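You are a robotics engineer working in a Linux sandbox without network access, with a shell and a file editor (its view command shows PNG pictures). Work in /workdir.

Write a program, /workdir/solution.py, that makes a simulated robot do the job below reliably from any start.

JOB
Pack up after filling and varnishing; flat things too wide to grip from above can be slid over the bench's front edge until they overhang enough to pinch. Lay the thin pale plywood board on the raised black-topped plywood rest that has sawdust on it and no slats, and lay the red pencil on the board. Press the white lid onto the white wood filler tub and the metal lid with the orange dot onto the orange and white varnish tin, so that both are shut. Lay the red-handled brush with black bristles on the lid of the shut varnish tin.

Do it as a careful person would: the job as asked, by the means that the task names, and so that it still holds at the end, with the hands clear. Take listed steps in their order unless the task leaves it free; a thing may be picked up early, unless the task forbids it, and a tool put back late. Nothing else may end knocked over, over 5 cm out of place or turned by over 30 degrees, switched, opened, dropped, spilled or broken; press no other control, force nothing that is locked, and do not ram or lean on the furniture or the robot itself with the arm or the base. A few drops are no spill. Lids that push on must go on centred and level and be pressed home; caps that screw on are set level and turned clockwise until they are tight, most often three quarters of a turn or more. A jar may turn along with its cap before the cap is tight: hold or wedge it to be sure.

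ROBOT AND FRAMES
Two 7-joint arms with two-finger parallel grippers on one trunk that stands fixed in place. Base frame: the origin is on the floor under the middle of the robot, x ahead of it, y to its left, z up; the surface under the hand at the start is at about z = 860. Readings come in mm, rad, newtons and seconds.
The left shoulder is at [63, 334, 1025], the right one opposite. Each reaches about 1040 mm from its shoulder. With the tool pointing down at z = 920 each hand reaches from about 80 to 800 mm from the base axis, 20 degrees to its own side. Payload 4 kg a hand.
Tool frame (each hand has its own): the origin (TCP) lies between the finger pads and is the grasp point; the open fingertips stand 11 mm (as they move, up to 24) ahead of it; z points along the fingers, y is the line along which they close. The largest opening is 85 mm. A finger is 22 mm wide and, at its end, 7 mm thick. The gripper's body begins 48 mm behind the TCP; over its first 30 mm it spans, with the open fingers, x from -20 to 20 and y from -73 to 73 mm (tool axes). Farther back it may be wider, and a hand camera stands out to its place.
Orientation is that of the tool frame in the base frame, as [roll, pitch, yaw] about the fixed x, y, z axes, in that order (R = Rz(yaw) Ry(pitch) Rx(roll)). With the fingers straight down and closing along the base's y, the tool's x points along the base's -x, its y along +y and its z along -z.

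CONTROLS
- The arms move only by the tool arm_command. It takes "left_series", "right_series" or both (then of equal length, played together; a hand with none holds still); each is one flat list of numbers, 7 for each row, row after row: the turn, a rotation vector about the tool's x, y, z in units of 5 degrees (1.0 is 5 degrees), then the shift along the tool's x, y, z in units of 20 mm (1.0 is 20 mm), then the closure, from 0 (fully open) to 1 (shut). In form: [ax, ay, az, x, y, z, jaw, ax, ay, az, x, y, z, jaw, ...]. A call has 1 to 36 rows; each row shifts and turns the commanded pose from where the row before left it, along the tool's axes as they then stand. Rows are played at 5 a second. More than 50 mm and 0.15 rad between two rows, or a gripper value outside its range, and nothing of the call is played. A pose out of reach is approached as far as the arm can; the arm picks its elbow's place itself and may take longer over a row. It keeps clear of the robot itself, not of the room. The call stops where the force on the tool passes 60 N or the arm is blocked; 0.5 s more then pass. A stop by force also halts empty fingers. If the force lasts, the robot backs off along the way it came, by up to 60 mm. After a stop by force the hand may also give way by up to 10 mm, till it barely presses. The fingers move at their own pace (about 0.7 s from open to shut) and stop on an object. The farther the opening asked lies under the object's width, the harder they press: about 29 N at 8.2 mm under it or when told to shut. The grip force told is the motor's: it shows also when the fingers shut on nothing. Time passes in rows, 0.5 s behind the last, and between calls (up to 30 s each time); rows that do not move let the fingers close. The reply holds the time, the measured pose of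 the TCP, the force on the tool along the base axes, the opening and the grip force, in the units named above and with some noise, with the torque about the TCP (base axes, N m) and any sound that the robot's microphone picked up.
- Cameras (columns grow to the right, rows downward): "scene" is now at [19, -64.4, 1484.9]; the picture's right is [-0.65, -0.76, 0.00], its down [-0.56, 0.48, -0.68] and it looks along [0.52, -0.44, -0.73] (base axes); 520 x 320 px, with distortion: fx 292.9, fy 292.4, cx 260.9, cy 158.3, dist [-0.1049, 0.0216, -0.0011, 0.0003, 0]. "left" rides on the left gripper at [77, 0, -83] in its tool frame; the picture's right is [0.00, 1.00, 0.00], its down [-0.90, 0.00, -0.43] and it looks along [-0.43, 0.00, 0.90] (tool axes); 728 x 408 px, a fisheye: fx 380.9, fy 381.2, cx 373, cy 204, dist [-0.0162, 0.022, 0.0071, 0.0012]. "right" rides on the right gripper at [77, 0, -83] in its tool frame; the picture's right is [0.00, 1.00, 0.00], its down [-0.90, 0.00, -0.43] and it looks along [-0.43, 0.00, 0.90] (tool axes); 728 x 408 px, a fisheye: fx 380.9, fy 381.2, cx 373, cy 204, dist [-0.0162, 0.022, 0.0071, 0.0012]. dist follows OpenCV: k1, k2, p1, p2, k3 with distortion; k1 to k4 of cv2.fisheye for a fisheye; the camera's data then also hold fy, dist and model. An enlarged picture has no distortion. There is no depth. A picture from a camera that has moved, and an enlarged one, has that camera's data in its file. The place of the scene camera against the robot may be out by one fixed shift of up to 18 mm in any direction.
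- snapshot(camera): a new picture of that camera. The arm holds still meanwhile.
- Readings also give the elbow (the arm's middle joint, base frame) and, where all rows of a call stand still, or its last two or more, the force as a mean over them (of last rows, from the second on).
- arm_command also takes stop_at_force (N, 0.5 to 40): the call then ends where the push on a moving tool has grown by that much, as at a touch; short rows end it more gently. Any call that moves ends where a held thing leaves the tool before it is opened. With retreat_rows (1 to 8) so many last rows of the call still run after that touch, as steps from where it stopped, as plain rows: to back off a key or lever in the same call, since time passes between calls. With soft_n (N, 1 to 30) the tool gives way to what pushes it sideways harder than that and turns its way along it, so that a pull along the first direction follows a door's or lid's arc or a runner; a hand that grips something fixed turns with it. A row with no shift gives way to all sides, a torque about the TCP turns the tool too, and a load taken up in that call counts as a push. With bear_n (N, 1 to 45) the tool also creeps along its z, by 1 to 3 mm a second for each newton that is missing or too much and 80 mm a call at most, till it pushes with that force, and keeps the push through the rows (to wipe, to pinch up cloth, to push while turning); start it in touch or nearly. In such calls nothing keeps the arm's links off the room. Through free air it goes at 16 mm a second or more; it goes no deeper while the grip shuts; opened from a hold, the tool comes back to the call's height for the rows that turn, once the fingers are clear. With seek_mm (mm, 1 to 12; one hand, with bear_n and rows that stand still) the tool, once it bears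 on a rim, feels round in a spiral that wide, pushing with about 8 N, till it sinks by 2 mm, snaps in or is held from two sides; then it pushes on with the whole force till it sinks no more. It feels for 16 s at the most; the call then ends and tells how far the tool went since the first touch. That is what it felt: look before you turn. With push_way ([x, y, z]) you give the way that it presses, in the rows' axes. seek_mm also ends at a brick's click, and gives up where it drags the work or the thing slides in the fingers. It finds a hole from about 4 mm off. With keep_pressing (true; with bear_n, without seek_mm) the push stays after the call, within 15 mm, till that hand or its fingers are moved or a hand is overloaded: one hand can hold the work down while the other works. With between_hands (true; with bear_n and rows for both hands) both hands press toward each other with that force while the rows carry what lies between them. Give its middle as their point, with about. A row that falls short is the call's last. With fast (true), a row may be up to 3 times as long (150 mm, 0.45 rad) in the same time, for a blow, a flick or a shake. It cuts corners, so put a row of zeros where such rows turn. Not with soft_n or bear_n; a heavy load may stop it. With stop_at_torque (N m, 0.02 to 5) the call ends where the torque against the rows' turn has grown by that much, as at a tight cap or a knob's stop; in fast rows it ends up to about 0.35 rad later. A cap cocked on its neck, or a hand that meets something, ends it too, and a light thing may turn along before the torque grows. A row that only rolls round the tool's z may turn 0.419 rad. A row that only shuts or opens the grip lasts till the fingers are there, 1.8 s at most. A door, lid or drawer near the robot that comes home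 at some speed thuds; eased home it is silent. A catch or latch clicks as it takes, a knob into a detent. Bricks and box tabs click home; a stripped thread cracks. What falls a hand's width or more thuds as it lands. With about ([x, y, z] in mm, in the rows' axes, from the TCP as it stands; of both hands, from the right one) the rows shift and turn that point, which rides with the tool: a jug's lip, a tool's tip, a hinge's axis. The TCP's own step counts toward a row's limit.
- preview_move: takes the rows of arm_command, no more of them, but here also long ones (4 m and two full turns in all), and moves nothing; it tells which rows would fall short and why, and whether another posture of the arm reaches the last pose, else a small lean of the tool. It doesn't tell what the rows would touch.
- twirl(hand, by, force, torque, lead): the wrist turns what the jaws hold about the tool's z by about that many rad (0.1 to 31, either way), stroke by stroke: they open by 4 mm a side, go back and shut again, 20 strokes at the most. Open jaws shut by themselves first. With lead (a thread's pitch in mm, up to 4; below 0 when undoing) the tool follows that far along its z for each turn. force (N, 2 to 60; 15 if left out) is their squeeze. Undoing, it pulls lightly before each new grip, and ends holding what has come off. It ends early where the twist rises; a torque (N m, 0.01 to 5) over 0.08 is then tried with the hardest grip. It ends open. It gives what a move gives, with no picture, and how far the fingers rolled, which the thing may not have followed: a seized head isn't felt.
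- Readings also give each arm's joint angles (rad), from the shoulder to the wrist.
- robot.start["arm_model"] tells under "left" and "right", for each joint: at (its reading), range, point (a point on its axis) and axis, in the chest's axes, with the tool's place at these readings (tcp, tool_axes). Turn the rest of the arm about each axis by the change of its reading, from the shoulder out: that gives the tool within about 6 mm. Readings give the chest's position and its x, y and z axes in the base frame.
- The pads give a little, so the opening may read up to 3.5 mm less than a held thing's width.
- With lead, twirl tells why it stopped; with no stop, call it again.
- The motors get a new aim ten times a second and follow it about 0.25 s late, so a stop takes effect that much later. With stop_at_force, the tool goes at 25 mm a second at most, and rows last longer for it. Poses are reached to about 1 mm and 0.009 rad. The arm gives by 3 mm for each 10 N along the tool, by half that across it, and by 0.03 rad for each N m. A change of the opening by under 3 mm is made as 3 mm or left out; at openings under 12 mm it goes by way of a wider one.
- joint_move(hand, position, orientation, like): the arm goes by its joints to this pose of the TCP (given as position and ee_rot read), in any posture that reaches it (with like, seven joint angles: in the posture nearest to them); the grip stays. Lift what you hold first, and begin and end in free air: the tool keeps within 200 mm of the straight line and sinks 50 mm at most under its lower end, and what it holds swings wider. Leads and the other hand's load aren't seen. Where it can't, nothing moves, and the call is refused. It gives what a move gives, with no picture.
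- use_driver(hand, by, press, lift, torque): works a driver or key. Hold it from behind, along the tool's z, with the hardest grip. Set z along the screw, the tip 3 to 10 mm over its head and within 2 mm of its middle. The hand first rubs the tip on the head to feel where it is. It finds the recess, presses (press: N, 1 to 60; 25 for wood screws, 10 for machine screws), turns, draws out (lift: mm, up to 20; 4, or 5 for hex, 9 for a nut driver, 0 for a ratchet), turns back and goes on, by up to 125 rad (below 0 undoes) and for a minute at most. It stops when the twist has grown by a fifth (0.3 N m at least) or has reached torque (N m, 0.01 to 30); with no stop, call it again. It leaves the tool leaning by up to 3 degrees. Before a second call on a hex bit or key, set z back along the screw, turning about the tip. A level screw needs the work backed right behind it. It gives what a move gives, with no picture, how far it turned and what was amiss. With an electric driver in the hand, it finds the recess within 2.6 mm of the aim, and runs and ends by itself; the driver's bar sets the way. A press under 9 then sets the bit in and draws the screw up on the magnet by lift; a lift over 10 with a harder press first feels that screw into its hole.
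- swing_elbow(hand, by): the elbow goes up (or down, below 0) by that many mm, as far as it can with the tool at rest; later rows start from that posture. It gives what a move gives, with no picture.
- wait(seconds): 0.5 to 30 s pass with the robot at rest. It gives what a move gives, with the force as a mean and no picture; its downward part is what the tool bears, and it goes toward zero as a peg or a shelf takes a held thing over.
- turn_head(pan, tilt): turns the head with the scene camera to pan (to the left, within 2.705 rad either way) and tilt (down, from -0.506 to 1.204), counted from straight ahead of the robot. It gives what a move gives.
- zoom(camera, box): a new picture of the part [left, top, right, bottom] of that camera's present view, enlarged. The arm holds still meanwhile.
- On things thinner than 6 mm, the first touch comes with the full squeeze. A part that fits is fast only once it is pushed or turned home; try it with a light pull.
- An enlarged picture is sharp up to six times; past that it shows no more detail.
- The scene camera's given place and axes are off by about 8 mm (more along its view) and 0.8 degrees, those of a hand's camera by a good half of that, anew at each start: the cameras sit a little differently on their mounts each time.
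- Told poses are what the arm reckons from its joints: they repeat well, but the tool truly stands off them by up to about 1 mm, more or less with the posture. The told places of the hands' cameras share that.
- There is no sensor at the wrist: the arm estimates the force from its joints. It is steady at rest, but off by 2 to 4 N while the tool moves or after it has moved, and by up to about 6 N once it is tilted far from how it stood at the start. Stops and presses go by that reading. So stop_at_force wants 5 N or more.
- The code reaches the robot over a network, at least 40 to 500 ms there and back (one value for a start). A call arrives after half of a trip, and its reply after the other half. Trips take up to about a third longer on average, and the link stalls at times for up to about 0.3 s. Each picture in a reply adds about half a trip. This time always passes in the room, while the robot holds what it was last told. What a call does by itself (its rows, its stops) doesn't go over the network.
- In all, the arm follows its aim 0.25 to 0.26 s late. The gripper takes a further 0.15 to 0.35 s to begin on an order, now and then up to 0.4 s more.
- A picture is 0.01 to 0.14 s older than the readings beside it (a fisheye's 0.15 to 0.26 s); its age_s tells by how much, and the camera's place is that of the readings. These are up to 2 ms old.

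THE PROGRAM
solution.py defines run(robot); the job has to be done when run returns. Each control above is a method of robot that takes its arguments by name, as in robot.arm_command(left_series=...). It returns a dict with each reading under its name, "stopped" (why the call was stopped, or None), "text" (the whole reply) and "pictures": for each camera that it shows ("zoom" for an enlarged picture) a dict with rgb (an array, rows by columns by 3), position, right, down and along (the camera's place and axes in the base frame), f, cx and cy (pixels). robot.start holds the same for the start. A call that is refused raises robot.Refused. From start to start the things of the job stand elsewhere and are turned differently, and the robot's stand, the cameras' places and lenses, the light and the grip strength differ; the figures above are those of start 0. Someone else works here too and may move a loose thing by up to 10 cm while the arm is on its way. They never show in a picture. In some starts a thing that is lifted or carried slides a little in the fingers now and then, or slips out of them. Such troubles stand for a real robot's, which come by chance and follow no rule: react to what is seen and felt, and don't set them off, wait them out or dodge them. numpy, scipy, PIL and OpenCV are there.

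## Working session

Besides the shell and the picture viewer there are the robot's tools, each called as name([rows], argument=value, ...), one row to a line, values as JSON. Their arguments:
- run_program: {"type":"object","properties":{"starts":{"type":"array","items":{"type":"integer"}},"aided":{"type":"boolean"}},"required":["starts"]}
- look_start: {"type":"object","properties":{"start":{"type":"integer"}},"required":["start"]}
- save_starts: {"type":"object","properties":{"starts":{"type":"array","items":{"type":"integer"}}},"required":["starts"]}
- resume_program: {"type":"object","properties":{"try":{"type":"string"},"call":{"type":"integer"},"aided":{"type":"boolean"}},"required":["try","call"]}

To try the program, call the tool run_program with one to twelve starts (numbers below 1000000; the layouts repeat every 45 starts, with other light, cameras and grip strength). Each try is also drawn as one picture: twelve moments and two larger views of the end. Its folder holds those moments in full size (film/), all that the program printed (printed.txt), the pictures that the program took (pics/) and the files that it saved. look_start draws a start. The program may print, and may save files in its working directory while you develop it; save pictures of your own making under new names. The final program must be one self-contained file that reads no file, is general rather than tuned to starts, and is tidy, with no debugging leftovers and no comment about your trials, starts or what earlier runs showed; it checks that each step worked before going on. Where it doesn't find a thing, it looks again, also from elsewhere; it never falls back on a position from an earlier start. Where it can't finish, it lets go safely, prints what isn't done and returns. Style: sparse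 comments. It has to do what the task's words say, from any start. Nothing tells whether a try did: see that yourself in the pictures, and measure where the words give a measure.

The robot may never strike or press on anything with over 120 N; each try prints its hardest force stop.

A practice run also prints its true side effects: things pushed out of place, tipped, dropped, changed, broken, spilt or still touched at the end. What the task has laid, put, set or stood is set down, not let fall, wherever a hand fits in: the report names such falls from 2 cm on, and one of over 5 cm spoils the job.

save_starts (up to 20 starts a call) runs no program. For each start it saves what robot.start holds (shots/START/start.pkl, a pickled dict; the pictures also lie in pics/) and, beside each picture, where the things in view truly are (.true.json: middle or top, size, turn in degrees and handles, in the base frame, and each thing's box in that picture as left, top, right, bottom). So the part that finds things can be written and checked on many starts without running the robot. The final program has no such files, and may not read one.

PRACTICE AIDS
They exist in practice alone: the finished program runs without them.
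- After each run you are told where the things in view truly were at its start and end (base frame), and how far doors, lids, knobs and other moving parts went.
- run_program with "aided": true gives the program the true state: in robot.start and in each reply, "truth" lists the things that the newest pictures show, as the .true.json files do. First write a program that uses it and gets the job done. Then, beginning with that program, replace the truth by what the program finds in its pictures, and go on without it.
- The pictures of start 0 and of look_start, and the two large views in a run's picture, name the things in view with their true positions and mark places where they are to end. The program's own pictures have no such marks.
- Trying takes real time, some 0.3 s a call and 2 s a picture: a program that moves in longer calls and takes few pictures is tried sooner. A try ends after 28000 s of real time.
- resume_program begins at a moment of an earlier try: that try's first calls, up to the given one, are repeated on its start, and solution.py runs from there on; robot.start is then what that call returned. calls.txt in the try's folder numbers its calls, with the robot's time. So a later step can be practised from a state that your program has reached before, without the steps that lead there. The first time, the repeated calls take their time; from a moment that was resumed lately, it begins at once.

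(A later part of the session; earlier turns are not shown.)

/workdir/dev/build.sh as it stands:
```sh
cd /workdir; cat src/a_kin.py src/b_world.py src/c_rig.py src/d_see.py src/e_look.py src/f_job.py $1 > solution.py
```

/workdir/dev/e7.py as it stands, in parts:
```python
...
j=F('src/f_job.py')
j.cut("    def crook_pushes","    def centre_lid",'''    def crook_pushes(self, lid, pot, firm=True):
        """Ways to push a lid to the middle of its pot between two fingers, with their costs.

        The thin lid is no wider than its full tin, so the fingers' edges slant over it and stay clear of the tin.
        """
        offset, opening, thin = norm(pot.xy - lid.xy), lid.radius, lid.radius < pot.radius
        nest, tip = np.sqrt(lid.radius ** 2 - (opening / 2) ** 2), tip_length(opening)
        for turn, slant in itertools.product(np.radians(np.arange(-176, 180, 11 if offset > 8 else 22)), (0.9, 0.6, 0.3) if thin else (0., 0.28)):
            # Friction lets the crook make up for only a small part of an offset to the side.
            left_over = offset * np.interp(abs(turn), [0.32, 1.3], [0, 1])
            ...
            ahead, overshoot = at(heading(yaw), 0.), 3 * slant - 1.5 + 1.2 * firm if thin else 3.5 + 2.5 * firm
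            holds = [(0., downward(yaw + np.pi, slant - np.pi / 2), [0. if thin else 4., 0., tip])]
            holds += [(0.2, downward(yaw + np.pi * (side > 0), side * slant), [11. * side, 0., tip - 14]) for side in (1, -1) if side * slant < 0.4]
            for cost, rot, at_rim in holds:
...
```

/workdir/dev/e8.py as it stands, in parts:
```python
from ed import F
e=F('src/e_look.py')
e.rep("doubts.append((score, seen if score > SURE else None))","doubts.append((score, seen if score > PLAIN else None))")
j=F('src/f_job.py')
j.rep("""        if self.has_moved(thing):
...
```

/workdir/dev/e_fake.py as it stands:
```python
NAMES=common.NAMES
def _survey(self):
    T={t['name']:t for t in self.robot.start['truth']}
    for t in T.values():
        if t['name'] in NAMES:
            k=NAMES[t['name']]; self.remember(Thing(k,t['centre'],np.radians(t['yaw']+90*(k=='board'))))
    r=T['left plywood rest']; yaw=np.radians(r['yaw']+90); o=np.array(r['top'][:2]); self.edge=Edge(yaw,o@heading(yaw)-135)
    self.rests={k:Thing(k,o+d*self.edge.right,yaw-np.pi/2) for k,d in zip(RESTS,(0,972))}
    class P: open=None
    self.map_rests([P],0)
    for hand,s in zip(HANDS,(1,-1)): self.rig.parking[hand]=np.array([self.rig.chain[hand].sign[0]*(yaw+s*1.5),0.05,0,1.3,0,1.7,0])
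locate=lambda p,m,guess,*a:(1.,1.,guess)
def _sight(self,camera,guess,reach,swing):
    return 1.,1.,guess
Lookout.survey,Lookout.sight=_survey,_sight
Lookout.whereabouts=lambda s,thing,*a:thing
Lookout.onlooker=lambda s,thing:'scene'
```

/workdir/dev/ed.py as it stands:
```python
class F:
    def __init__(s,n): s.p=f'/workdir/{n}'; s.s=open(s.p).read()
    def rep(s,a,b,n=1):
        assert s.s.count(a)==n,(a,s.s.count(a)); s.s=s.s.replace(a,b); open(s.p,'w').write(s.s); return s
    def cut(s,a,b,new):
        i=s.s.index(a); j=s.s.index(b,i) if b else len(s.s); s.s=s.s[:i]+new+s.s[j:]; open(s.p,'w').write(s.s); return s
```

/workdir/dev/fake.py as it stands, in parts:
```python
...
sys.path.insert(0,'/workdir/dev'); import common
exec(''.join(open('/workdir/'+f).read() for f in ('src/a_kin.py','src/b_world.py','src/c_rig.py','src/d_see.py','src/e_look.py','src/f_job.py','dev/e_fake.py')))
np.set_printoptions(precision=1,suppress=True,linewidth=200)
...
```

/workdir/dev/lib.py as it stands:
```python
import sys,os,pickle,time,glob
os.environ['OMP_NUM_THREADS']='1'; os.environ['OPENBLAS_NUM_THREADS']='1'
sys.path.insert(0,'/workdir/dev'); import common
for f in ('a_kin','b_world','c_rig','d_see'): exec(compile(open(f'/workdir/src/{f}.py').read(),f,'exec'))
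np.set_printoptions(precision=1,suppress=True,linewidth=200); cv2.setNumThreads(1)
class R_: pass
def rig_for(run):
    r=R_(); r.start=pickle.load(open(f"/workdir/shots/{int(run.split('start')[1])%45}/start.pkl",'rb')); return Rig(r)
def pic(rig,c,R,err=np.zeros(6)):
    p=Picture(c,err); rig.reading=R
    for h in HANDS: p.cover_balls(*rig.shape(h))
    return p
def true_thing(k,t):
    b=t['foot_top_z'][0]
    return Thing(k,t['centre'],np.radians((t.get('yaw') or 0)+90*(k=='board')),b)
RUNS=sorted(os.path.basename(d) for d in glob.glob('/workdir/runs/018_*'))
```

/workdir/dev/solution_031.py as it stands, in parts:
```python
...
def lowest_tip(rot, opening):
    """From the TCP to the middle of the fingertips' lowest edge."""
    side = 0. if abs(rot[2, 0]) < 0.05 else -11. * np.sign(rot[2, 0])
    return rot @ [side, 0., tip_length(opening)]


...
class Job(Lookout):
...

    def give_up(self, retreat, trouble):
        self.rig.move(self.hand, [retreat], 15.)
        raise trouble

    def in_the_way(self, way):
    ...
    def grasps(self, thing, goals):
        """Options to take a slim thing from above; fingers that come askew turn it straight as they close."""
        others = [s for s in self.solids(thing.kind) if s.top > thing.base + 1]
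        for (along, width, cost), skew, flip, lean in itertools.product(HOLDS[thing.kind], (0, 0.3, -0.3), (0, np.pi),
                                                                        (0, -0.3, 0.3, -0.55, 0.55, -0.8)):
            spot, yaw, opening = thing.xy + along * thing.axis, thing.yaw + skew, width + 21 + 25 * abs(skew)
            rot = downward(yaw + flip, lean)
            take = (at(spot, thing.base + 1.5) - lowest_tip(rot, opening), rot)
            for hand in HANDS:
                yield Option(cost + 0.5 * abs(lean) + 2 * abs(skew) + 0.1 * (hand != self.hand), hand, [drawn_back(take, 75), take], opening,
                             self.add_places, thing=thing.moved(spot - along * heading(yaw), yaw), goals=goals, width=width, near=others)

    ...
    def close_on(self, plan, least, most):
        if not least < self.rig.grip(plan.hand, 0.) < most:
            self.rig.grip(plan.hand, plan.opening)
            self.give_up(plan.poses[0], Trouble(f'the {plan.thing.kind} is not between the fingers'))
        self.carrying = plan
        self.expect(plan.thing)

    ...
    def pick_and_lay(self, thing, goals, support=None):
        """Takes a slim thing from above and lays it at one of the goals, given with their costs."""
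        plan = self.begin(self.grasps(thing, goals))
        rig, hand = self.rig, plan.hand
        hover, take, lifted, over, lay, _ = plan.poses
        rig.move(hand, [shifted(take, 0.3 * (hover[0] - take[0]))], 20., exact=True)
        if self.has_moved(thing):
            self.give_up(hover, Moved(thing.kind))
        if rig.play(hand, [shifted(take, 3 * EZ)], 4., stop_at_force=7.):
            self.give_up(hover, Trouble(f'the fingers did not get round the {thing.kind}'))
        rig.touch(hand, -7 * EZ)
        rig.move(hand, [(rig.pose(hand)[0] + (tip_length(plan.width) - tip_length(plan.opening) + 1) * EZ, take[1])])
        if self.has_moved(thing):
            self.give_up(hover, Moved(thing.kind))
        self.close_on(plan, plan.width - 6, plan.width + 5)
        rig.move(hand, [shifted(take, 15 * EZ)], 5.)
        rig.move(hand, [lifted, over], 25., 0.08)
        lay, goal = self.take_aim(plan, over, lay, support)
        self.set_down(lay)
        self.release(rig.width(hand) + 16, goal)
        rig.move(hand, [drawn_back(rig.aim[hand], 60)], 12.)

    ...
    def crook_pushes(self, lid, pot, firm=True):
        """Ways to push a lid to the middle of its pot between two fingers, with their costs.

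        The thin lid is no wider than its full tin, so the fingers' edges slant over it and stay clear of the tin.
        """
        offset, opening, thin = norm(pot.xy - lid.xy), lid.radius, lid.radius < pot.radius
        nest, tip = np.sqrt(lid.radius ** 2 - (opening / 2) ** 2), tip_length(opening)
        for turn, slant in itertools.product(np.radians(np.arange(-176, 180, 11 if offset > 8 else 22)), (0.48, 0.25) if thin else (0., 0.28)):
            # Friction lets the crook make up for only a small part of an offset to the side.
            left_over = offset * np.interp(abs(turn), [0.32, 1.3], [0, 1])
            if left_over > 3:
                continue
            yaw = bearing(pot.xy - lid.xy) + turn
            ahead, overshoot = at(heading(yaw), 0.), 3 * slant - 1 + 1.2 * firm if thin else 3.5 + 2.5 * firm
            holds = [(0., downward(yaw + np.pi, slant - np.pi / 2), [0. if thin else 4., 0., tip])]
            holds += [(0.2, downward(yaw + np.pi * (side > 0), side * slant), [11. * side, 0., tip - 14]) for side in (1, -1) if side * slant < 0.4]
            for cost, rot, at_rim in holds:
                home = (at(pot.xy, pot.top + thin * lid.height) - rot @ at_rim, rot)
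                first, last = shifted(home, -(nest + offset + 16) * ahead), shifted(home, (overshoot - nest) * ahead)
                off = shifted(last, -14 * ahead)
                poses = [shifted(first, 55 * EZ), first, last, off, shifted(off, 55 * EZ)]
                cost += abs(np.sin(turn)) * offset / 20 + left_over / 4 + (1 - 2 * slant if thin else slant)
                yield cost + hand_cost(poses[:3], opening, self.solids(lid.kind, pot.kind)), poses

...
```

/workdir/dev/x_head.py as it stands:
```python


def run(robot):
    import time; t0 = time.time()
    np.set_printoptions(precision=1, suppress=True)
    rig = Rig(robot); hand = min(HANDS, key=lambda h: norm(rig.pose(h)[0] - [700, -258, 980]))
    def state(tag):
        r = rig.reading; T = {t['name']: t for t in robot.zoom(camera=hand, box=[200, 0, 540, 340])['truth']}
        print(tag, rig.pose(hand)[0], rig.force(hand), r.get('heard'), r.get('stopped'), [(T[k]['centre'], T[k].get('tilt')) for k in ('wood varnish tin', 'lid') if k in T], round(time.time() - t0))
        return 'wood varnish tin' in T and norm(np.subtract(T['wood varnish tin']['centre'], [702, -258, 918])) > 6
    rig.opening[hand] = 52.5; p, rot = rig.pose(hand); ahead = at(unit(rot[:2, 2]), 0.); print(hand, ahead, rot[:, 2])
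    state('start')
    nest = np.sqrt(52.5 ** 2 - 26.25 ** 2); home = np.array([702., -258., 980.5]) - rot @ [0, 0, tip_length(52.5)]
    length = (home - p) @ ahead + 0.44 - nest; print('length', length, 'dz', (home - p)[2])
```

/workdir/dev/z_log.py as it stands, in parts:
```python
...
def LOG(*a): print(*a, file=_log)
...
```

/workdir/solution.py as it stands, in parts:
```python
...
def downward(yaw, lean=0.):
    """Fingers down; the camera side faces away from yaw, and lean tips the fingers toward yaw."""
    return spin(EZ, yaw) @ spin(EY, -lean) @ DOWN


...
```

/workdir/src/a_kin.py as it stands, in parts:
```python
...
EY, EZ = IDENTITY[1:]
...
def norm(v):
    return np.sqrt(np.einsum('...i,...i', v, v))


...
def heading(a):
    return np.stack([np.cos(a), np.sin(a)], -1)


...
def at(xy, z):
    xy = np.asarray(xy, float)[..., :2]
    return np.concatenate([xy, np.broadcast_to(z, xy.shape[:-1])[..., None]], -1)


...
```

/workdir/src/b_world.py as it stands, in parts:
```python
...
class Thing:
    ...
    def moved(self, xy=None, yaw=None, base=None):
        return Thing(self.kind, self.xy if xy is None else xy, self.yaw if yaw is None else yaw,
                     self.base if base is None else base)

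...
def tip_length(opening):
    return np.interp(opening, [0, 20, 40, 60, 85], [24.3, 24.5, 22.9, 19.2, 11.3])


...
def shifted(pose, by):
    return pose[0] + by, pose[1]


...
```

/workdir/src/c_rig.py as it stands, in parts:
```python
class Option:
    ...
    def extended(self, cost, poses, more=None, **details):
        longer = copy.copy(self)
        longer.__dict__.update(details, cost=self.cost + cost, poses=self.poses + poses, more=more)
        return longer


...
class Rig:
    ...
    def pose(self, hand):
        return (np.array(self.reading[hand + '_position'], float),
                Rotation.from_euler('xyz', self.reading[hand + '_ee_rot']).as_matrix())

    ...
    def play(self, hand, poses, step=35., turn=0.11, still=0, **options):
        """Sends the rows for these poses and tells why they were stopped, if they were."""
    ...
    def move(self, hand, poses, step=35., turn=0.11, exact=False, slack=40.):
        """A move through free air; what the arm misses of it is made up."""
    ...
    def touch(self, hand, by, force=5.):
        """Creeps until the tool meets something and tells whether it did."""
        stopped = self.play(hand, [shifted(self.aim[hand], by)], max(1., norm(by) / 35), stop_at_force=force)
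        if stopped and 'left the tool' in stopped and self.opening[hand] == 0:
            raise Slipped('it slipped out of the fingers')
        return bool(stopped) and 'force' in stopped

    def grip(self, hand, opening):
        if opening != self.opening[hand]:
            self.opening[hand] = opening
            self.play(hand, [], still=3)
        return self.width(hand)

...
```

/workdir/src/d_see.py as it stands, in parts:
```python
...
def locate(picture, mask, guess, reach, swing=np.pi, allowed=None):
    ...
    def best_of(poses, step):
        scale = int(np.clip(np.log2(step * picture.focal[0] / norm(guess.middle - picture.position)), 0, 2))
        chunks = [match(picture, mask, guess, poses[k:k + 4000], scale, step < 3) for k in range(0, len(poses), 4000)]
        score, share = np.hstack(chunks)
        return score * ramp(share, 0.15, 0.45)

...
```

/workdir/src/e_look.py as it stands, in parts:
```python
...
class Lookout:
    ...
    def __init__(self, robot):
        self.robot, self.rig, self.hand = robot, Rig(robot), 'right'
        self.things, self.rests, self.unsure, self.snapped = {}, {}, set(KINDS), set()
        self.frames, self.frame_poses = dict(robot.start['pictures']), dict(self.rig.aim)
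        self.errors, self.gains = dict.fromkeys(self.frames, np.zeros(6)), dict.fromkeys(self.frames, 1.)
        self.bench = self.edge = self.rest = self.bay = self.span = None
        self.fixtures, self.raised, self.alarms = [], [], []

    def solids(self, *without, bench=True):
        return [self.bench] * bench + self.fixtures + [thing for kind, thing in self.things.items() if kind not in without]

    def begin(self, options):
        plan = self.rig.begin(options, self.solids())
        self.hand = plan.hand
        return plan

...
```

resume_program(try="031_start246", call=401, aided=true)

```text
start 246: the program ran to its end; ended at 730 s after 21 calls; force stops 0; side effects: none; picture: runs/033_start246/film.png
truly, at the start (base frame, mm): plywood shim middle [554.0, 62.0, 864.0], turned -90.0 degrees; left plywood rest top [460.0, 330.0, 970.0], turned -90.0 degrees; wood filler tub middle [698.0, -123.0, 917.0], turned 172.0 degrees; wood varnish tin middle [702.0, -258.0, 918.0], turned 141.0 degrees; glue brush middle [540.0, -300.0, 867.0], turned -90.0 degrees; lid middle [410.0, -270.0, 862.0], turned -90.0 degrees; pencil middle [474.0, -207.0, 864.0], turned 91.0 degrees; spare clamp pad middle [575.0, 187.0, 974.0], turned -65.0 degrees; rough cut pine slat middle [443.0, -658.0, 1020.0], turned -90.0 degrees; sanded pine slat middle [413.0, -652.0, 1000.0], turned -90.0 degrees; rough cut pine slat middle [484.0, -654.0, 1020.0], turned -90.0 degrees; sanded pine slat middle [455.0, -661.0, 1000.0], turned -90.0 degrees; rough cut pine slat middle [526.0, -654.0, 1020.0], turned -90.0 degrees; sanded pine slat middle [384.0, -652.0, 980.0], turned -90.0 degrees; sanded pine slat middle [467.0, -652.0, 980.0], turned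 -90.0 degrees; sanded pine slat middle [425.0, -656.0, 980.0], turned -90.0 degrees
truly, at the end (base frame, mm): plywood shim middle [464.0, 323.0, 974.0], turned -59.0 degrees; left plywood rest top [460.0, 330.0, 970.0], turned -90.0 degrees; wood filler tub middle [699.0, -123.0, 917.0], turned 173.0 degrees; wood varnish tin middle [702.0, -258.0, 918.0], turned 141.0 degrees; glue brush middle [540.0, -300.0, 867.0], turned -90.0 degrees; lid middle [700.0, -261.0, 979.0], turned -77.0 degrees; pencil middle [462.0, 321.0, 983.0], turned 31.0 degrees; filler tub lid middle [699.0, -123.0, 972.0], turned -87.0 degrees; vacuum nozzle middle [880.0, -155.0, 887.0], turned -90.0 degrees; grey shop rag middle [798.0, 34.0, 874.0], its own corners [[724.0, 95.0, 880.0], [777.0, 35.0, 861.0], [835.0, -52.0, 861.0], [874.0, 68.0, 872.0]], 40% lying open; sanded pine slat middle [384.0, -652.0, 980.0], turned -90.0 degrees; steel lacing needle middle [679.0, -618.0, 863.0], turned 90.0 degrees; sanded pine slat middle [413.0, -652.0, 1000.0], turned -90.0 degrees; vacuum hose middle [990.0, -145.0, 917.0]; rough cut pine slat middle [443.0, -658.0, 1020.0], turned -90.0 degrees; sanded pine slat middle [550.0, -655.0, 980.0], turned -90.0 degrees
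left [ 1.  -0.1  0. ] [ 0.9 -0.1 -0.5]
start [ 596.  -252.2  989.6] [-3.  -0.4  0.4] None None [([702.0, -258.0, 918.0], 0), ([672.0, -256.0, 979.0], 0)] 2
length 42.77209090506231 dz 0.3665533380484476
29 [ 610.2 -253.2  990.5] [-0.9  0.9  1.7] None None [([702.0, -258.0, 918.0], 0), ([673.0, -256.0, 979.0], 0)] 12
24 [ 615.9 -254.   989.8] [-1.4 -1.1  1.8] None None [([702.0, -258.0, 918.0], 0), ([677.0, -259.0, 979.0], 0)] 18
18 [ 622.1 -254.3  990. ] [-1.7 -2.   1.4] None None [([702.0, -258.0, 918.0], 0), ([683.0, -260.0, 979.0], 0)] 25
12 [ 627.8 -255.   992.1] [-2.  -0.9  0.5] None None [([702.0, -258.0, 918.0], 0), ([689.0, -260.0, 979.0], 0)] 32
8 [ 632.4 -255.8  991.5] [-0.6 -3.   2.1] None None [([702.0, -258.0, 918.0], 0), ([693.0, -261.0, 979.0], 0)] 39
6 [ 633.9 -256.1  991.3] [ 0.2 -2.3  2. ] None None [([702.0, -258.0, 918.0], 0), ([695.0, -261.0, 979.0], 0)] 44
4 [ 635.9 -255.4  990.8] [-1.2 -3.1  1.8] None None [([702.0, -258.0, 918.0], 0), ([697.0, -261.0, 979.0], 0)] 49
2 [ 637.9 -256.2  991.9] [-1.2 -3.1  2.1] None None [([702.0, -258.0, 918.0], 0), ([698.0, -261.0, 979.0], 0)] 54
0 [ 639.6 -256.3  991.7] [-1.9 -3.5  0.2] None None [([702.0, -258.0, 918.0], 0), ([700.0, -262.0, 979.0], 0)] 59
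off [ 626.6 -254.8  991.6] [-0.2 -2.   1.7] None None [([702.0, -258.0, 918.0], 0), ([700.0, -261.0, 979.0], 0)] 65
```

```bash
cd /workdir; cat >> dev/x_head.py <<'E'
    def press():
        rig.move(hand, [shifted((p, rot), (length - 14) * ahead)], 3.)
        if state('off'): return
        rig.move(hand, [shifted(rig.aim[hand], 55 * EZ)]); rig.grip(hand, 20.)
        on = (np.array([702., -258., 977.]) - rot @ [-11. * np.sign(rot[2, 0]), 0, tip_length(20.)], rot)
        rig.move(hand, [shifted(on, 60 * EZ)]); rig.move(hand, [shifted(on, 20 * EZ)], exact=True)
        rig.touch(hand, -26 * EZ)
        if state('touch'): return
        rig.play(hand, [shifted(rig.aim[hand], -14 * EZ)], 0.4, stop_at_force=30.)
        if state('press'): return
        rig.play(hand, [], still=8, bear_n=28., push_way=(-EZ @ rot).tolist())
        if state('bear'): return
        rig.play(hand, [shifted(rig.pose(hand), 4 * EZ)], 1.5)
        if state('ease'): return
        rig.move(hand, [shifted(on, 60 * EZ)], 15.); state('up')
E
cat > /tmp/t.py <<'E'
    rig.play(hand, [shifted((p, rot), (length - 4) * ahead)], 2.5, stop_at_force=10.)
    if state('fast, 4 short'): return
    for back in (2, 1, 0, -1, -2, -3, -4):
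        rig.play(hand, [shifted((p, rot), (length - back) * ahead)], 0.5, stop_at_force=10.)
        if state(back): return
    press()
E
cat src/a_kin.py src/b_world.py src/c_rig.py dev/x_head.py /tmp/t.py > solution.py
```

```text
(no output)
```

resume_program(try="031_start246", call=401, aided=true)

```text
start 246: the program ran to its end; ended at 723 s after 15 calls; force stops 0; side effects: spilled 98 ml or g; shelf small paint tin was pushed out of place; something was spilt; picture: runs/034_start246/film.png
truly, at the start (base frame, mm): plywood shim middle [554.0, 62.0, 864.0], turned -90.0 degrees; left plywood rest top [460.0, 330.0, 970.0], turned -90.0 degrees; wood filler tub middle [698.0, -123.0, 917.0], turned 172.0 degrees; wood varnish tin middle [702.0, -258.0, 918.0], turned 141.0 degrees; glue brush middle [540.0, -300.0, 867.0], turned -90.0 degrees; lid middle [410.0, -270.0, 862.0], turned -90.0 degrees; pencil middle [474.0, -207.0, 864.0], turned 91.0 degrees; spare clamp pad middle [575.0, 187.0, 974.0], turned -65.0 degrees; rough cut pine slat middle [443.0, -658.0, 1020.0], turned -90.0 degrees; sanded pine slat middle [413.0, -652.0, 1000.0], turned -90.0 degrees; rough cut pine slat middle [484.0, -654.0, 1020.0], turned -90.0 degrees; sanded pine slat middle [455.0, -661.0, 1000.0], turned -90.0 degrees; rough cut pine slat middle [526.0, -654.0, 1020.0], turned -90.0 degrees; sanded pine slat middle [384.0, -652.0, 980.0], turned -90.0 degrees; sanded pine slat middle [467.0, -652.0, 980.0], turned -90.0 degrees; sanded pine slat middle [425.0, -656.0, 980.0], turned -90.0 degrees
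truly, at the end (base frame, mm): plywood shim middle [464.0, 323.0, 974.0], turned -59.0 degrees; left plywood rest top [460.0, 330.0, 970.0], turned -90.0 degrees; wood filler tub middle [699.0, -123.0, 917.0], turned 173.0 degrees; wood varnish tin middle [814.0, -295.0, 925.0], turned 119.0 degrees; glue brush middle [540.0, -300.0, 867.0], turned -90.0 degrees; lid middle [747.0, -243.0, 923.0], turned -110.0 degrees; pencil middle [462.0, 321.0, 983.0], turned 31.0 degrees; filler tub lid middle [699.0, -123.0, 972.0], turned -87.0 degrees; vacuum nozzle middle [880.0, -155.0, 887.0], turned -90.0 degrees; grey shop rag middle [798.0, 34.0, 874.0], its own corners [[724.0, 95.0, 880.0], [777.0, 35.0, 861.0], [835.0, -52.0, 861.0], [874.0, 68.0, 872.0]], 40% lying open; sanded pine slat middle [384.0, -652.0, 980.0], turned -90.0 degrees; vacuum hose middle [990.0, -145.0, 917.0]; steel lacing needle middle [679.0, -618.0, 863.0], turned 90.0 degrees; sanded pine slat middle [413.0, -652.0, 1000.0], turned -90.0 degrees; rough cut pine slat middle [443.0, -658.0, 1020.0], turned -90.0 degrees; sanded pine slat middle [550.0, -655.0, 980.0], turned -90.0 degrees
left [ 1.  -0.1  0. ] [ 0.9 -0.1 -0.5]
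start [ 596.  -252.2  989.6] [-3.  -0.4  0.4] None None [([702.0, -258.0, 918.0], 0), ([672.0, -256.0, 979.0], 0)] 3
length 42.77209090506231 dz 0.3665533380484476
fast, 4 short [ 634.9 -255.8  989.7] [-1.2 -1.1  1.8] None None [([702.0, -258.0, 918.0], 0), ([696.0, -261.0, 979.0], 0)] 14
2 [ 637.  -256.1  989.8] [-1.2 -0.7  0.8] None None [([702.0, -258.0, 918.0], 0), ([698.0, -261.0, 979.0], 0)] 19
1 [ 637.9 -256.2  989.7] [-1.8 -1.3  1. ] None None [([702.0, -258.0, 918.0], 0), ([699.0, -261.0, 979.0], 0)] 24
0 [ 638.7 -256.2  989.6] [-2.1 -0.3  1. ] None None [([702.0, -258.0, 918.0], 0), ([700.0, -262.0, 979.0], 0)] 29
-1 [ 639.4 -256.6  989.8] [-1.4 -1.5  0.4] None None [([702.0, -258.0, 918.0], 0), ([701.0, -262.0, 979.0], 0)] 34
-2 [ 639.4 -256.7  989.6] [-3.1 -0.8  0.5] None None [([702.0, -258.0, 918.0], 0), ([701.0, -262.0, 979.0], 0)] 39
-3 [ 641.9 -256.5  989.7] [-0.6  0.2  1.5] None None [([810.0, -291.0, 929.0], 12), ([744.0, -247.0, 965.0], 71)] 61
```

```bash
cd /workdir; cat > /tmp/t.py <<'E'
    corner = rot @ [-11. * np.sign(rot[2, 0]), 0, tip_length(52.5)]; p0 = p.copy()
    for z, back in ((981., 25), (980., 20), (979., 14), (978.3, -3)):
        p = at(p0, z - corner[2]); rig.move(hand, [(p, rot)], 8., exact=True)
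        rig.play(hand, [shifted((p, rot), (length - back) * ahead)], 2.5, stop_at_force=10.)
        q, r = rig.pose(hand)
        if state(f'corner {z} told {(q + r @ rot.T @ corner)[2]:.1f} back {back}'): return
    press()
E
cat src/a_kin.py src/b_world.py src/c_rig.py dev/x_head.py /tmp/t.py > solution.py
```

```text
(no output)
```

resume_program(try="031_start246", call=401, aided=true)

```text
start 246: the program ran to its end; ended at 758 s after 29 calls; force stops 0; side effects: none; picture: runs/035_start246/film.png
truly, at the start (base frame, mm): plywood shim middle [554.0, 62.0, 864.0], turned -90.0 degrees; left plywood rest top [460.0, 330.0, 970.0], turned -90.0 degrees; wood filler tub middle [698.0, -123.0, 917.0], turned 172.0 degrees; wood varnish tin middle [702.0, -258.0, 918.0], turned 141.0 degrees; glue brush middle [540.0, -300.0, 867.0], turned -90.0 degrees; lid middle [410.0, -270.0, 862.0], turned -90.0 degrees; pencil middle [474.0, -207.0, 864.0], turned 91.0 degrees; spare clamp pad middle [575.0, 187.0, 974.0], turned -65.0 degrees; rough cut pine slat middle [443.0, -658.0, 1020.0], turned -90.0 degrees; sanded pine slat middle [413.0, -652.0, 1000.0], turned -90.0 degrees; rough cut pine slat middle [484.0, -654.0, 1020.0], turned -90.0 degrees; sanded pine slat middle [455.0, -661.0, 1000.0], turned -90.0 degrees; rough cut pine slat middle [526.0, -654.0, 1020.0], turned -90.0 degrees; sanded pine slat middle [384.0, -652.0, 980.0], turned -90.0 degrees; sanded pine slat middle [467.0, -652.0, 980.0], turned -90.0 degrees; sanded pine slat middle [425.0, -656.0, 980.0], turned -90.0 degrees
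truly, at the end (base frame, mm): plywood shim middle [464.0, 323.0, 974.0], turned -59.0 degrees; left plywood rest top [460.0, 330.0, 970.0], turned -90.0 degrees; wood filler tub middle [699.0, -123.0, 917.0], turned 173.0 degrees; wood varnish tin middle [702.0, -258.0, 918.0], turned 141.0 degrees; glue brush middle [540.0, -300.0, 867.0], turned -90.0 degrees; lid middle [701.0, -261.0, 979.0], turned -76.0 degrees; pencil middle [462.0, 321.0, 983.0], turned 31.0 degrees; filler tub lid middle [699.0, -123.0, 972.0], turned -87.0 degrees; vacuum nozzle middle [880.0, -155.0, 887.0], turned -90.0 degrees; vacuum hose middle [990.0, -145.0, 917.0]; grey shop rag middle [798.0, 34.0, 874.0], its own corners [[724.0, 95.0, 880.0], [777.0, 35.0, 861.0], [835.0, -52.0, 861.0], [874.0, 68.0, 872.0]], 40% lying open; sanded pine slat middle [384.0, -652.0, 980.0], turned -90.0 degrees; sanded pine slat middle [413.0, -652.0, 1000.0], turned -90.0 degrees; rough cut pine slat middle [443.0, -658.0, 1020.0], turned -90.0 degrees; sanded pine slat middle [425.0, -656.0, 980.0], turned -90.0 degrees; steel lacing needle middle [679.0, -618.0, 863.0], turned 90.0 degrees
left [ 1.  -0.1  0. ] [ 0.9 -0.1 -0.5]
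start [ 596.  -252.2  989.6] [-3.  -0.4  0.4] None None [([702.0, -258.0, 918.0], 0), ([672.0, -256.0, 979.0], 0)] 2
length 42.77209090506231 dz 0.3665533380484476
corner 981.0 told 980.8 back 25 [ 614.1 -253.7 1000. ] [-1.2  0.   1.8] None None [([702.0, -258.0, 918.0], 0), ([672.0, -256.0, 979.0], 0)] 11
corner 980.0 told 980.0 back 20 [ 618.8 -253.7  999.2] [-1.1 -1.7  0.2] None None [([702.0, -258.0, 918.0], 0), ([676.0, -258.0, 979.0], 0)] 23
corner 979.0 told 978.9 back 14 [ 623.9 -254.8  998.1] [ 0.1 -1.1  2. ] None None [([702.0, -258.0, 918.0], 0), ([681.0, -260.0, 979.0], 0)] 36
corner 978.3 told 977.4 back -3 [ 641.9 -256.3  996.6] [-1.3 -1.4 -0.1] None None [([702.0, -258.0, 918.0], 0), ([700.0, -261.0, 979.0], 0)] 52
off [ 625.5 -255.   996.3] [-1.5 -0.9  0.1] None None [([702.0, -258.0, 918.0], 0), ([700.0, -261.0, 979.0], 0)] 60
touch [ 686.4 -256.4 1001.8] [0.  0.3 2.8] None stopped in row 20 (left hand): the force on the tool changed by as much as was asked; the commanded pose now lies on the row's line, as far along as the tool got [([702.0, -258.0, 918.0], 0), ([700.0, -261.0, 979.0], 0)] 82
press [ 686.2 -256.2 1001. ] [-2.5  1.4 14.8] None None [([702.0, -258.0, 918.0], 0), ([700.0, -261.0, 979.0], 0)] 103
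bear [ 686.1 -256.3 1000.5] [-5.4  3.3 27.9] None None [([702.0, -258.0, 918.0], 0), ([701.0, -261.0, 979.0], 0)] 112
ease [ 687.5 -256.6 1007. ] [-0.4 -1.3  0.7] snap None [([702.0, -258.0, 918.0], 0), ([701.0, -261.0, 979.0], 0)] 129
up [ 688.9 -257.7 1060.8] [-0.4 -1.3  0.5] None None [([702.0, -258.0, 918.0], 0), ([701.0, -261.0, 979.0], 0)] 135
```

```bash
cd /workdir; cp dev/solution_030.py solution.py; cd dev; cat > zz.py <<'E'
from lib import *
import re
R=[]
for f in sorted(glob.glob('/workdir/runs/02[3789]_start*/out.txt')):
    s=open(f).read()
    for m in re.finditer(r'> centre_lid <metal lid ([^>]*)> <tin ([^>]*)> (\w+)\n(.*?)(> press_lid|!! centre)',s,re.S):
        b=m[4]; P=[(np.array(x[0].split(),float),x[1]) for x in re.findall(r's a [lr] \[([^\]]*)\] F [^\n]*? w [\d.]+ (\S*)',b)]; z=re.search(r'< begin \(\w+ cost \S+ z\[([^\]]*)\]',b)
        i=[k for k,p in enumerate(P) if p[1]=='stop=10.0']
        if not i or not z: continue
        i=i[0]; zz=float(z[1].split()[2]); t=tip_length(52.5)
        nom={-0.5:980.5+t*np.sin(.48),-0.2:980.5+t*np.sin(.25),-1.0:980.5+(t-14)*np.cos(.25)+11*np.sin(.25),-0.9:980.5+(t-14)*np.cos(.48)+11*np.sin(.48)}[round(zz,1)]
        R.append((zz,P[i-2][0][2]-30-nom,P[i-1][0][2]-nom,P[i][0][2]-nom,m[3]=='True'))
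R=np.array(R)
for z in np.unique(R[:,0]):
    X=R[R[:,0]==z]; print(z,len(X),'firm',X[:,4].sum(),'mean',X[:,1:4].mean(0),'sd',X[:,1:4].std(0),'min',X[:,1:4].min(0),'max',X[:,1:4].max(0))
print(downward(np.pi,.48-np.pi/2))
for side in (1,-1): print(side,downward(np.pi*(side>0),side*.25)@[11*side,0,0],downward(np.pi*(side>0),side*.25)[:,2])
E
python zz.py
```

```text
Traceback (most recent call last):
  File "/workdir/dev/zz.py", line 11, in <module>
    nom={-0.5:980.5+t*np.sin(.48),-0.2:980.5+t*np.sin(.25),-1.0:980.5+(t-14)*np.cos(.25)+11*np.sin(.25),-0.9:980.5+(t-14)*np.cos(.48)+11*np.sin(.48)}[round(zz,1)]
        ~~~~~~~~~~~~~~~~~~~~~~~~~~~~~~~~~~~~~~~~~~~~~~~~~~~~~~~~~~~~~~~~~~~~~~~~~~~~~~~~~~~~~~~~~~~~~~~~~~~~~~~~~~~~~~~~~~~~~~~~~~~~~~~~~~~~~~~~~~~~~^^^^^^^^^^^^^
KeyError: -0.8
```

```bash
cd /workdir/dev; sed -i 's/}\[round(zz,1)\]/}.get(round(zz,1),0)/; s/02\[3789\]/02[789]/' zz.py; python zz.py
```

```text
-0.9 1 firm 0.0 mean [-0.1 -0.2 -0.2] sd [0. 0. 0.] min [-0.1 -0.2 -0.2] max [-0.1 -0.2 -0.2]
-0.5 30 firm 0.0 mean [-0.1 -0.  -0.4] sd [1.  0.5 0.6] min [-3.6 -1.  -1.5] max [1.2 0.9 1.2]
-0.2 1 firm 0.0 mean [1.1 0.5 0.2] sd [0. 0. 0.] min [1.1 0.5 0.2] max [1.1 0.5 0.2]
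[[ 0.5 -0.   0.9]
 [-0.  -1.  -0. ]
 [ 0.9  0.  -0.5]]
1 [10.7 -0.  -2.7] [-0.2  0.  -1. ]
-1 [10.7  0.  -2.7] [-0.2  0.  -1. ]
```

```bash
cd /workdir; cat > /tmp/e.py <<'E'
import sys; sys.path.insert(0,'/workdir/dev')
from ed import F
F('src/f_job.py').rep("""        The thin lid is no wider than its full tin, so the fingers' edges slant over it and stay clear of the tin.
""","""        The thin lid is no wider than its full tin, which must not be jogged: the fingers' edges slant over the lid
        and, unless the push is a firm one, end above the tin's rim.
""").rep("""        nest, tip = np.sqrt(lid.radius ** 2 - (opening / 2) ** 2), tip_length(opening)
""","""        nest, tip = np.sqrt(lid.radius ** 2 - (opening / 2) ** 2), tip_length(opening)
        depth = (2.2 if not firm else 4. if offset > 12 else 11.) if thin else 14.5
""").rep("def crook_pushes(self, lid, pot, firm=True):","def crook_pushes(self, lid, pot, firm=True):")\
.rep("3 * slant - 1 + 1.2 * firm if thin","3 * slant - 1 + 1.2 * (depth > 4) if thin")\
.rep("[0. if thin else 4., 0., tip]","[depth - 11, 0., tip]").rep("[11. * side, 0., tip - 14]","[11. * side, 0., tip - depth]")\
.rep("fingers that come askew turn it straight as they close.","fingers that come askew turn a narrow part straight as they close.")\
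.rep("""            take = (at(spot, thing.base + 1.5) - lowest_tip(rot, opening), rot)
""","""            take = (at(spot, thing.base + 1.5) - lowest_tip(rot, opening), rot)
            held = thing.moved(spot - along * heading(yaw), yaw) if width < 30 else thing
""").rep("thing=thing.moved(spot - along * heading(yaw), yaw), goals","thing=held, goals")\
.rep("self.close_on(plan, plan.width - 6, plan.width + 5)","self.close_on(plan, plan.width - 6, plan.opening - 15)")\
.rep("""    def give_up(self, retreat, trouble):
""","""    def give_up(self, retreat, trouble):
        if not isinstance(trouble, Moved):
            self.failures.append(retreat)
""")
F('src/e_look.py').rep("self.fixtures, self.raised, self.alarms = [], [], []","self.fixtures, self.raised, self.alarms, self.failures = [], [], [], []")\
.rep("""        plan = self.rig.begin(options, self.solids())
""","""        \"\"\"Starts on the best option; one that begins like a move that has failed counts as worse.\"\"\"
        def setbacks(p, rot):
            return sum(norm(p - q) < 15 and np.trace(rot.T @ other) > 2.97 for q, other in self.failures)

        plan = self.rig.begin([option.extended(0.5 * setbacks(*option.poses[0]), [], option.more) for option in options], self.solids())
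""")
F('src/d_see.py').rep("poses[k:k + 4000], scale, step < 3) for k in range(0, len(poses), 4000)","poses[k:k + 1000], scale, step < 3) for k in range(0, len(poses), 1000)")
E
python /tmp/e.py; grep -n "def crook_pushes" -A26 src/f_job.py; sed -n 140,260p src/c_rig.py | grep -n "def choose" -A34
```

```text
409:    def crook_pushes(self, lid, pot, firm=True):
410-        """Ways to push a lid to the middle of its pot between two fingers, with their costs.
411-
412-        The thin lid is no wider than its full tin, which must not be jogged: the fingers' edges slant over the lid
413-        and, unless the push is a firm one, end above the tin's rim.
414-        """
415-        offset, opening, thin = norm(pot.xy - lid.xy), lid.radius, lid.radius < pot.radius
416-        nest, tip = np.sqrt(lid.radius ** 2 - (opening / 2) ** 2), tip_length(opening)
417-        depth = (2.2 if not firm else 4. if offset > 12 else 11.) if thin else 14.5
418-        for turn, slant in itertools.product(np.radians(np.arange(-176, 180, 11 if offset > 8 else 22)), (0.48, 0.25) if thin else (0., 0.28)):
419-            # Friction lets the crook make up for only a small part of an offset to the side.
420-            left_over = offset * np.interp(abs(turn), [0.32, 1.3], [0, 1])
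421-            if left_over > 3:
422-                continue
423-            yaw = bearing(pot.xy - lid.xy) + turn
424-            ahead, overshoot = at(heading(yaw), 0.), 3 * slant - 1 + 1.2 * (depth > 4) if thin else 3.5 + 2.5 * firm
425-            holds = [(0., downward(yaw + np.pi, slant - np.pi / 2), [depth - 11, 0., tip])]
426-            holds += [(0.2, downward(yaw + np.pi * (side > 0), side * slant), [11. * side, 0., tip - depth]) for side in (1, -1) if side * slant < 0.4]
427-            for cost, rot, at_rim in holds:
428-                home = (at(pot.xy, pot.top + thin * lid.height) - rot @ at_rim, rot)
429-                first, last = shifted(home, -(nest + offset + 16) * ahead), shifted(home, (overshoot - nest) * ahead)
430-                off = shifted(last, -14 * ahead)
431-                poses = [shifted(first, 55 * EZ), first, last, off, shifted(off, 55 * EZ)]
432-                cost += abs(np.sin(turn)) * offset / 20 + left_over / 4 + (1 - 2 * slant if thin else slant)
433-                yield cost + hand_cost(poses[:3], opening, self.solids(lid.kind, pot.kind)), poses
434-
435-    def centre_lid(self, lid, pot, firm):
43:    def choose(self, options, solids):
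44-        """The complete options that an arm can follow, cheapest first, each with its starting posture."""
45-        queue, order = [], itertools.count()
46-        while True:
47-            for option in options:
48-                if np.isfinite(option.cost):
49-                    heapq.heappush(queue, (option.cost, next(order), option))
50-            if not queue:
51-                return
52-            option, options = heapq.heappop(queue)[2], []
53-            if option.rated < len(option.poses):
54-                options = [option] * self.rate(option, solids)
55-            elif option.more:
56-                options = option.more(option)
57-            else:
58-                yield option
59-
60-    def best(self, options, solids):
61-        return next(self.choose(options, solids), None)
62-
63-    def route(self, hand, goal, solids, room, direct):
64-        """Postures that lead to the goal with straight, clear moves of the joints (two random trees that meet)."""
65-        chain, start = self.chain[hand], self.joints(hand)
66-        other_q, opening = self.joints(HANDS[hand == 'left']), self.width(hand)
67-        ends = self.clearance(hand, np.array([start, goal]), solids, other_q, opening)
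68-
69-        def advance(a, b):
70-            q = np.linspace(a, b, int(np.abs(b - a).max() / 0.05) + 2)
71-            wanted = np.minimum(ends[0] - 4 + room * np.abs(q - start).max(1), ends[1] - 4 + room * np.abs(q - goal).max(1))
72-            clear = self.clearance(hand, q, solids, other_q, opening) >= np.minimum(wanted, room)
73-            return b if clear.all() else q[max(clear.argmin() - 2, 0)]
74-
75-        def grow(tree, toward):
76-            way = min(tree, key=lambda way: norm(way[-1] - toward))
77-            q = advance(way[-1], toward)
```

```bash
cd /workdir; cat > /tmp/e.py <<'E'
import sys; sys.path.insert(0,'/workdir/dev')
from ed import F
F('src/f_job.py').rep("depth = (2.2 if not firm else 4. if offset > 12 else 11.) if thin else 14.5","depth = 2.2 + firm * (9 if offset < 12 else 2) if thin else 14.5").rep("1.2 * (depth > 4)","1.2 * (depth > 5)")
E
python /tmp/e.py; cat > dev/x_tin.py <<'E'
_missing = Job.missing
Job.missing = lambda self: [m for m in _missing(self) if 'tin' in m[0]]
import resource as _res
_run3 = run
def run(robot):
    try: _run3(robot)
    finally: LOG('MAXRSS', _res.getrusage(_res.RUSAGE_SELF).ru_maxrss // 1024)
E
sh dev/build.sh "dev/z_log.py dev/x_tin.py"; (python dev/fake.py 22 21 & python dev/fake.py 3 37; wait)
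```

```text
3 31s h89 reac:r1.5/-20e-2 pick:l0.2/17w8 reac:r0.9/-30e1 cent:r0.2/90 reac:r1.0/-50e1 cent:r0.2/62 pick:r0.3/17w39
37 23s h89 pick:r0.7/0w8 reac:r0.8/-10e1 pick:l0.4/17w8 reac:l0.5/0e1 cent:l0.1/90 reac:l0.6/-20e1 cent:l0.2/62 pick:r1.3/32w18
22 67s h107 reac:r1.9/-10e-2 pick:l0.3/0w8 reac:r1.7/-40e1 cent:r0.3/90 reac:r1.3/-50e1 cent:r0.2/62 pick:r1.1/46w39
21 30s h103 reac:r1.4/-20e-2 pick:r0.5/32w8 reac:r1.0/-30e1 cent:r0.2/90 reac:l1.1/-50e1 cent:l0.2/62 pick:r0.4/17w39
```

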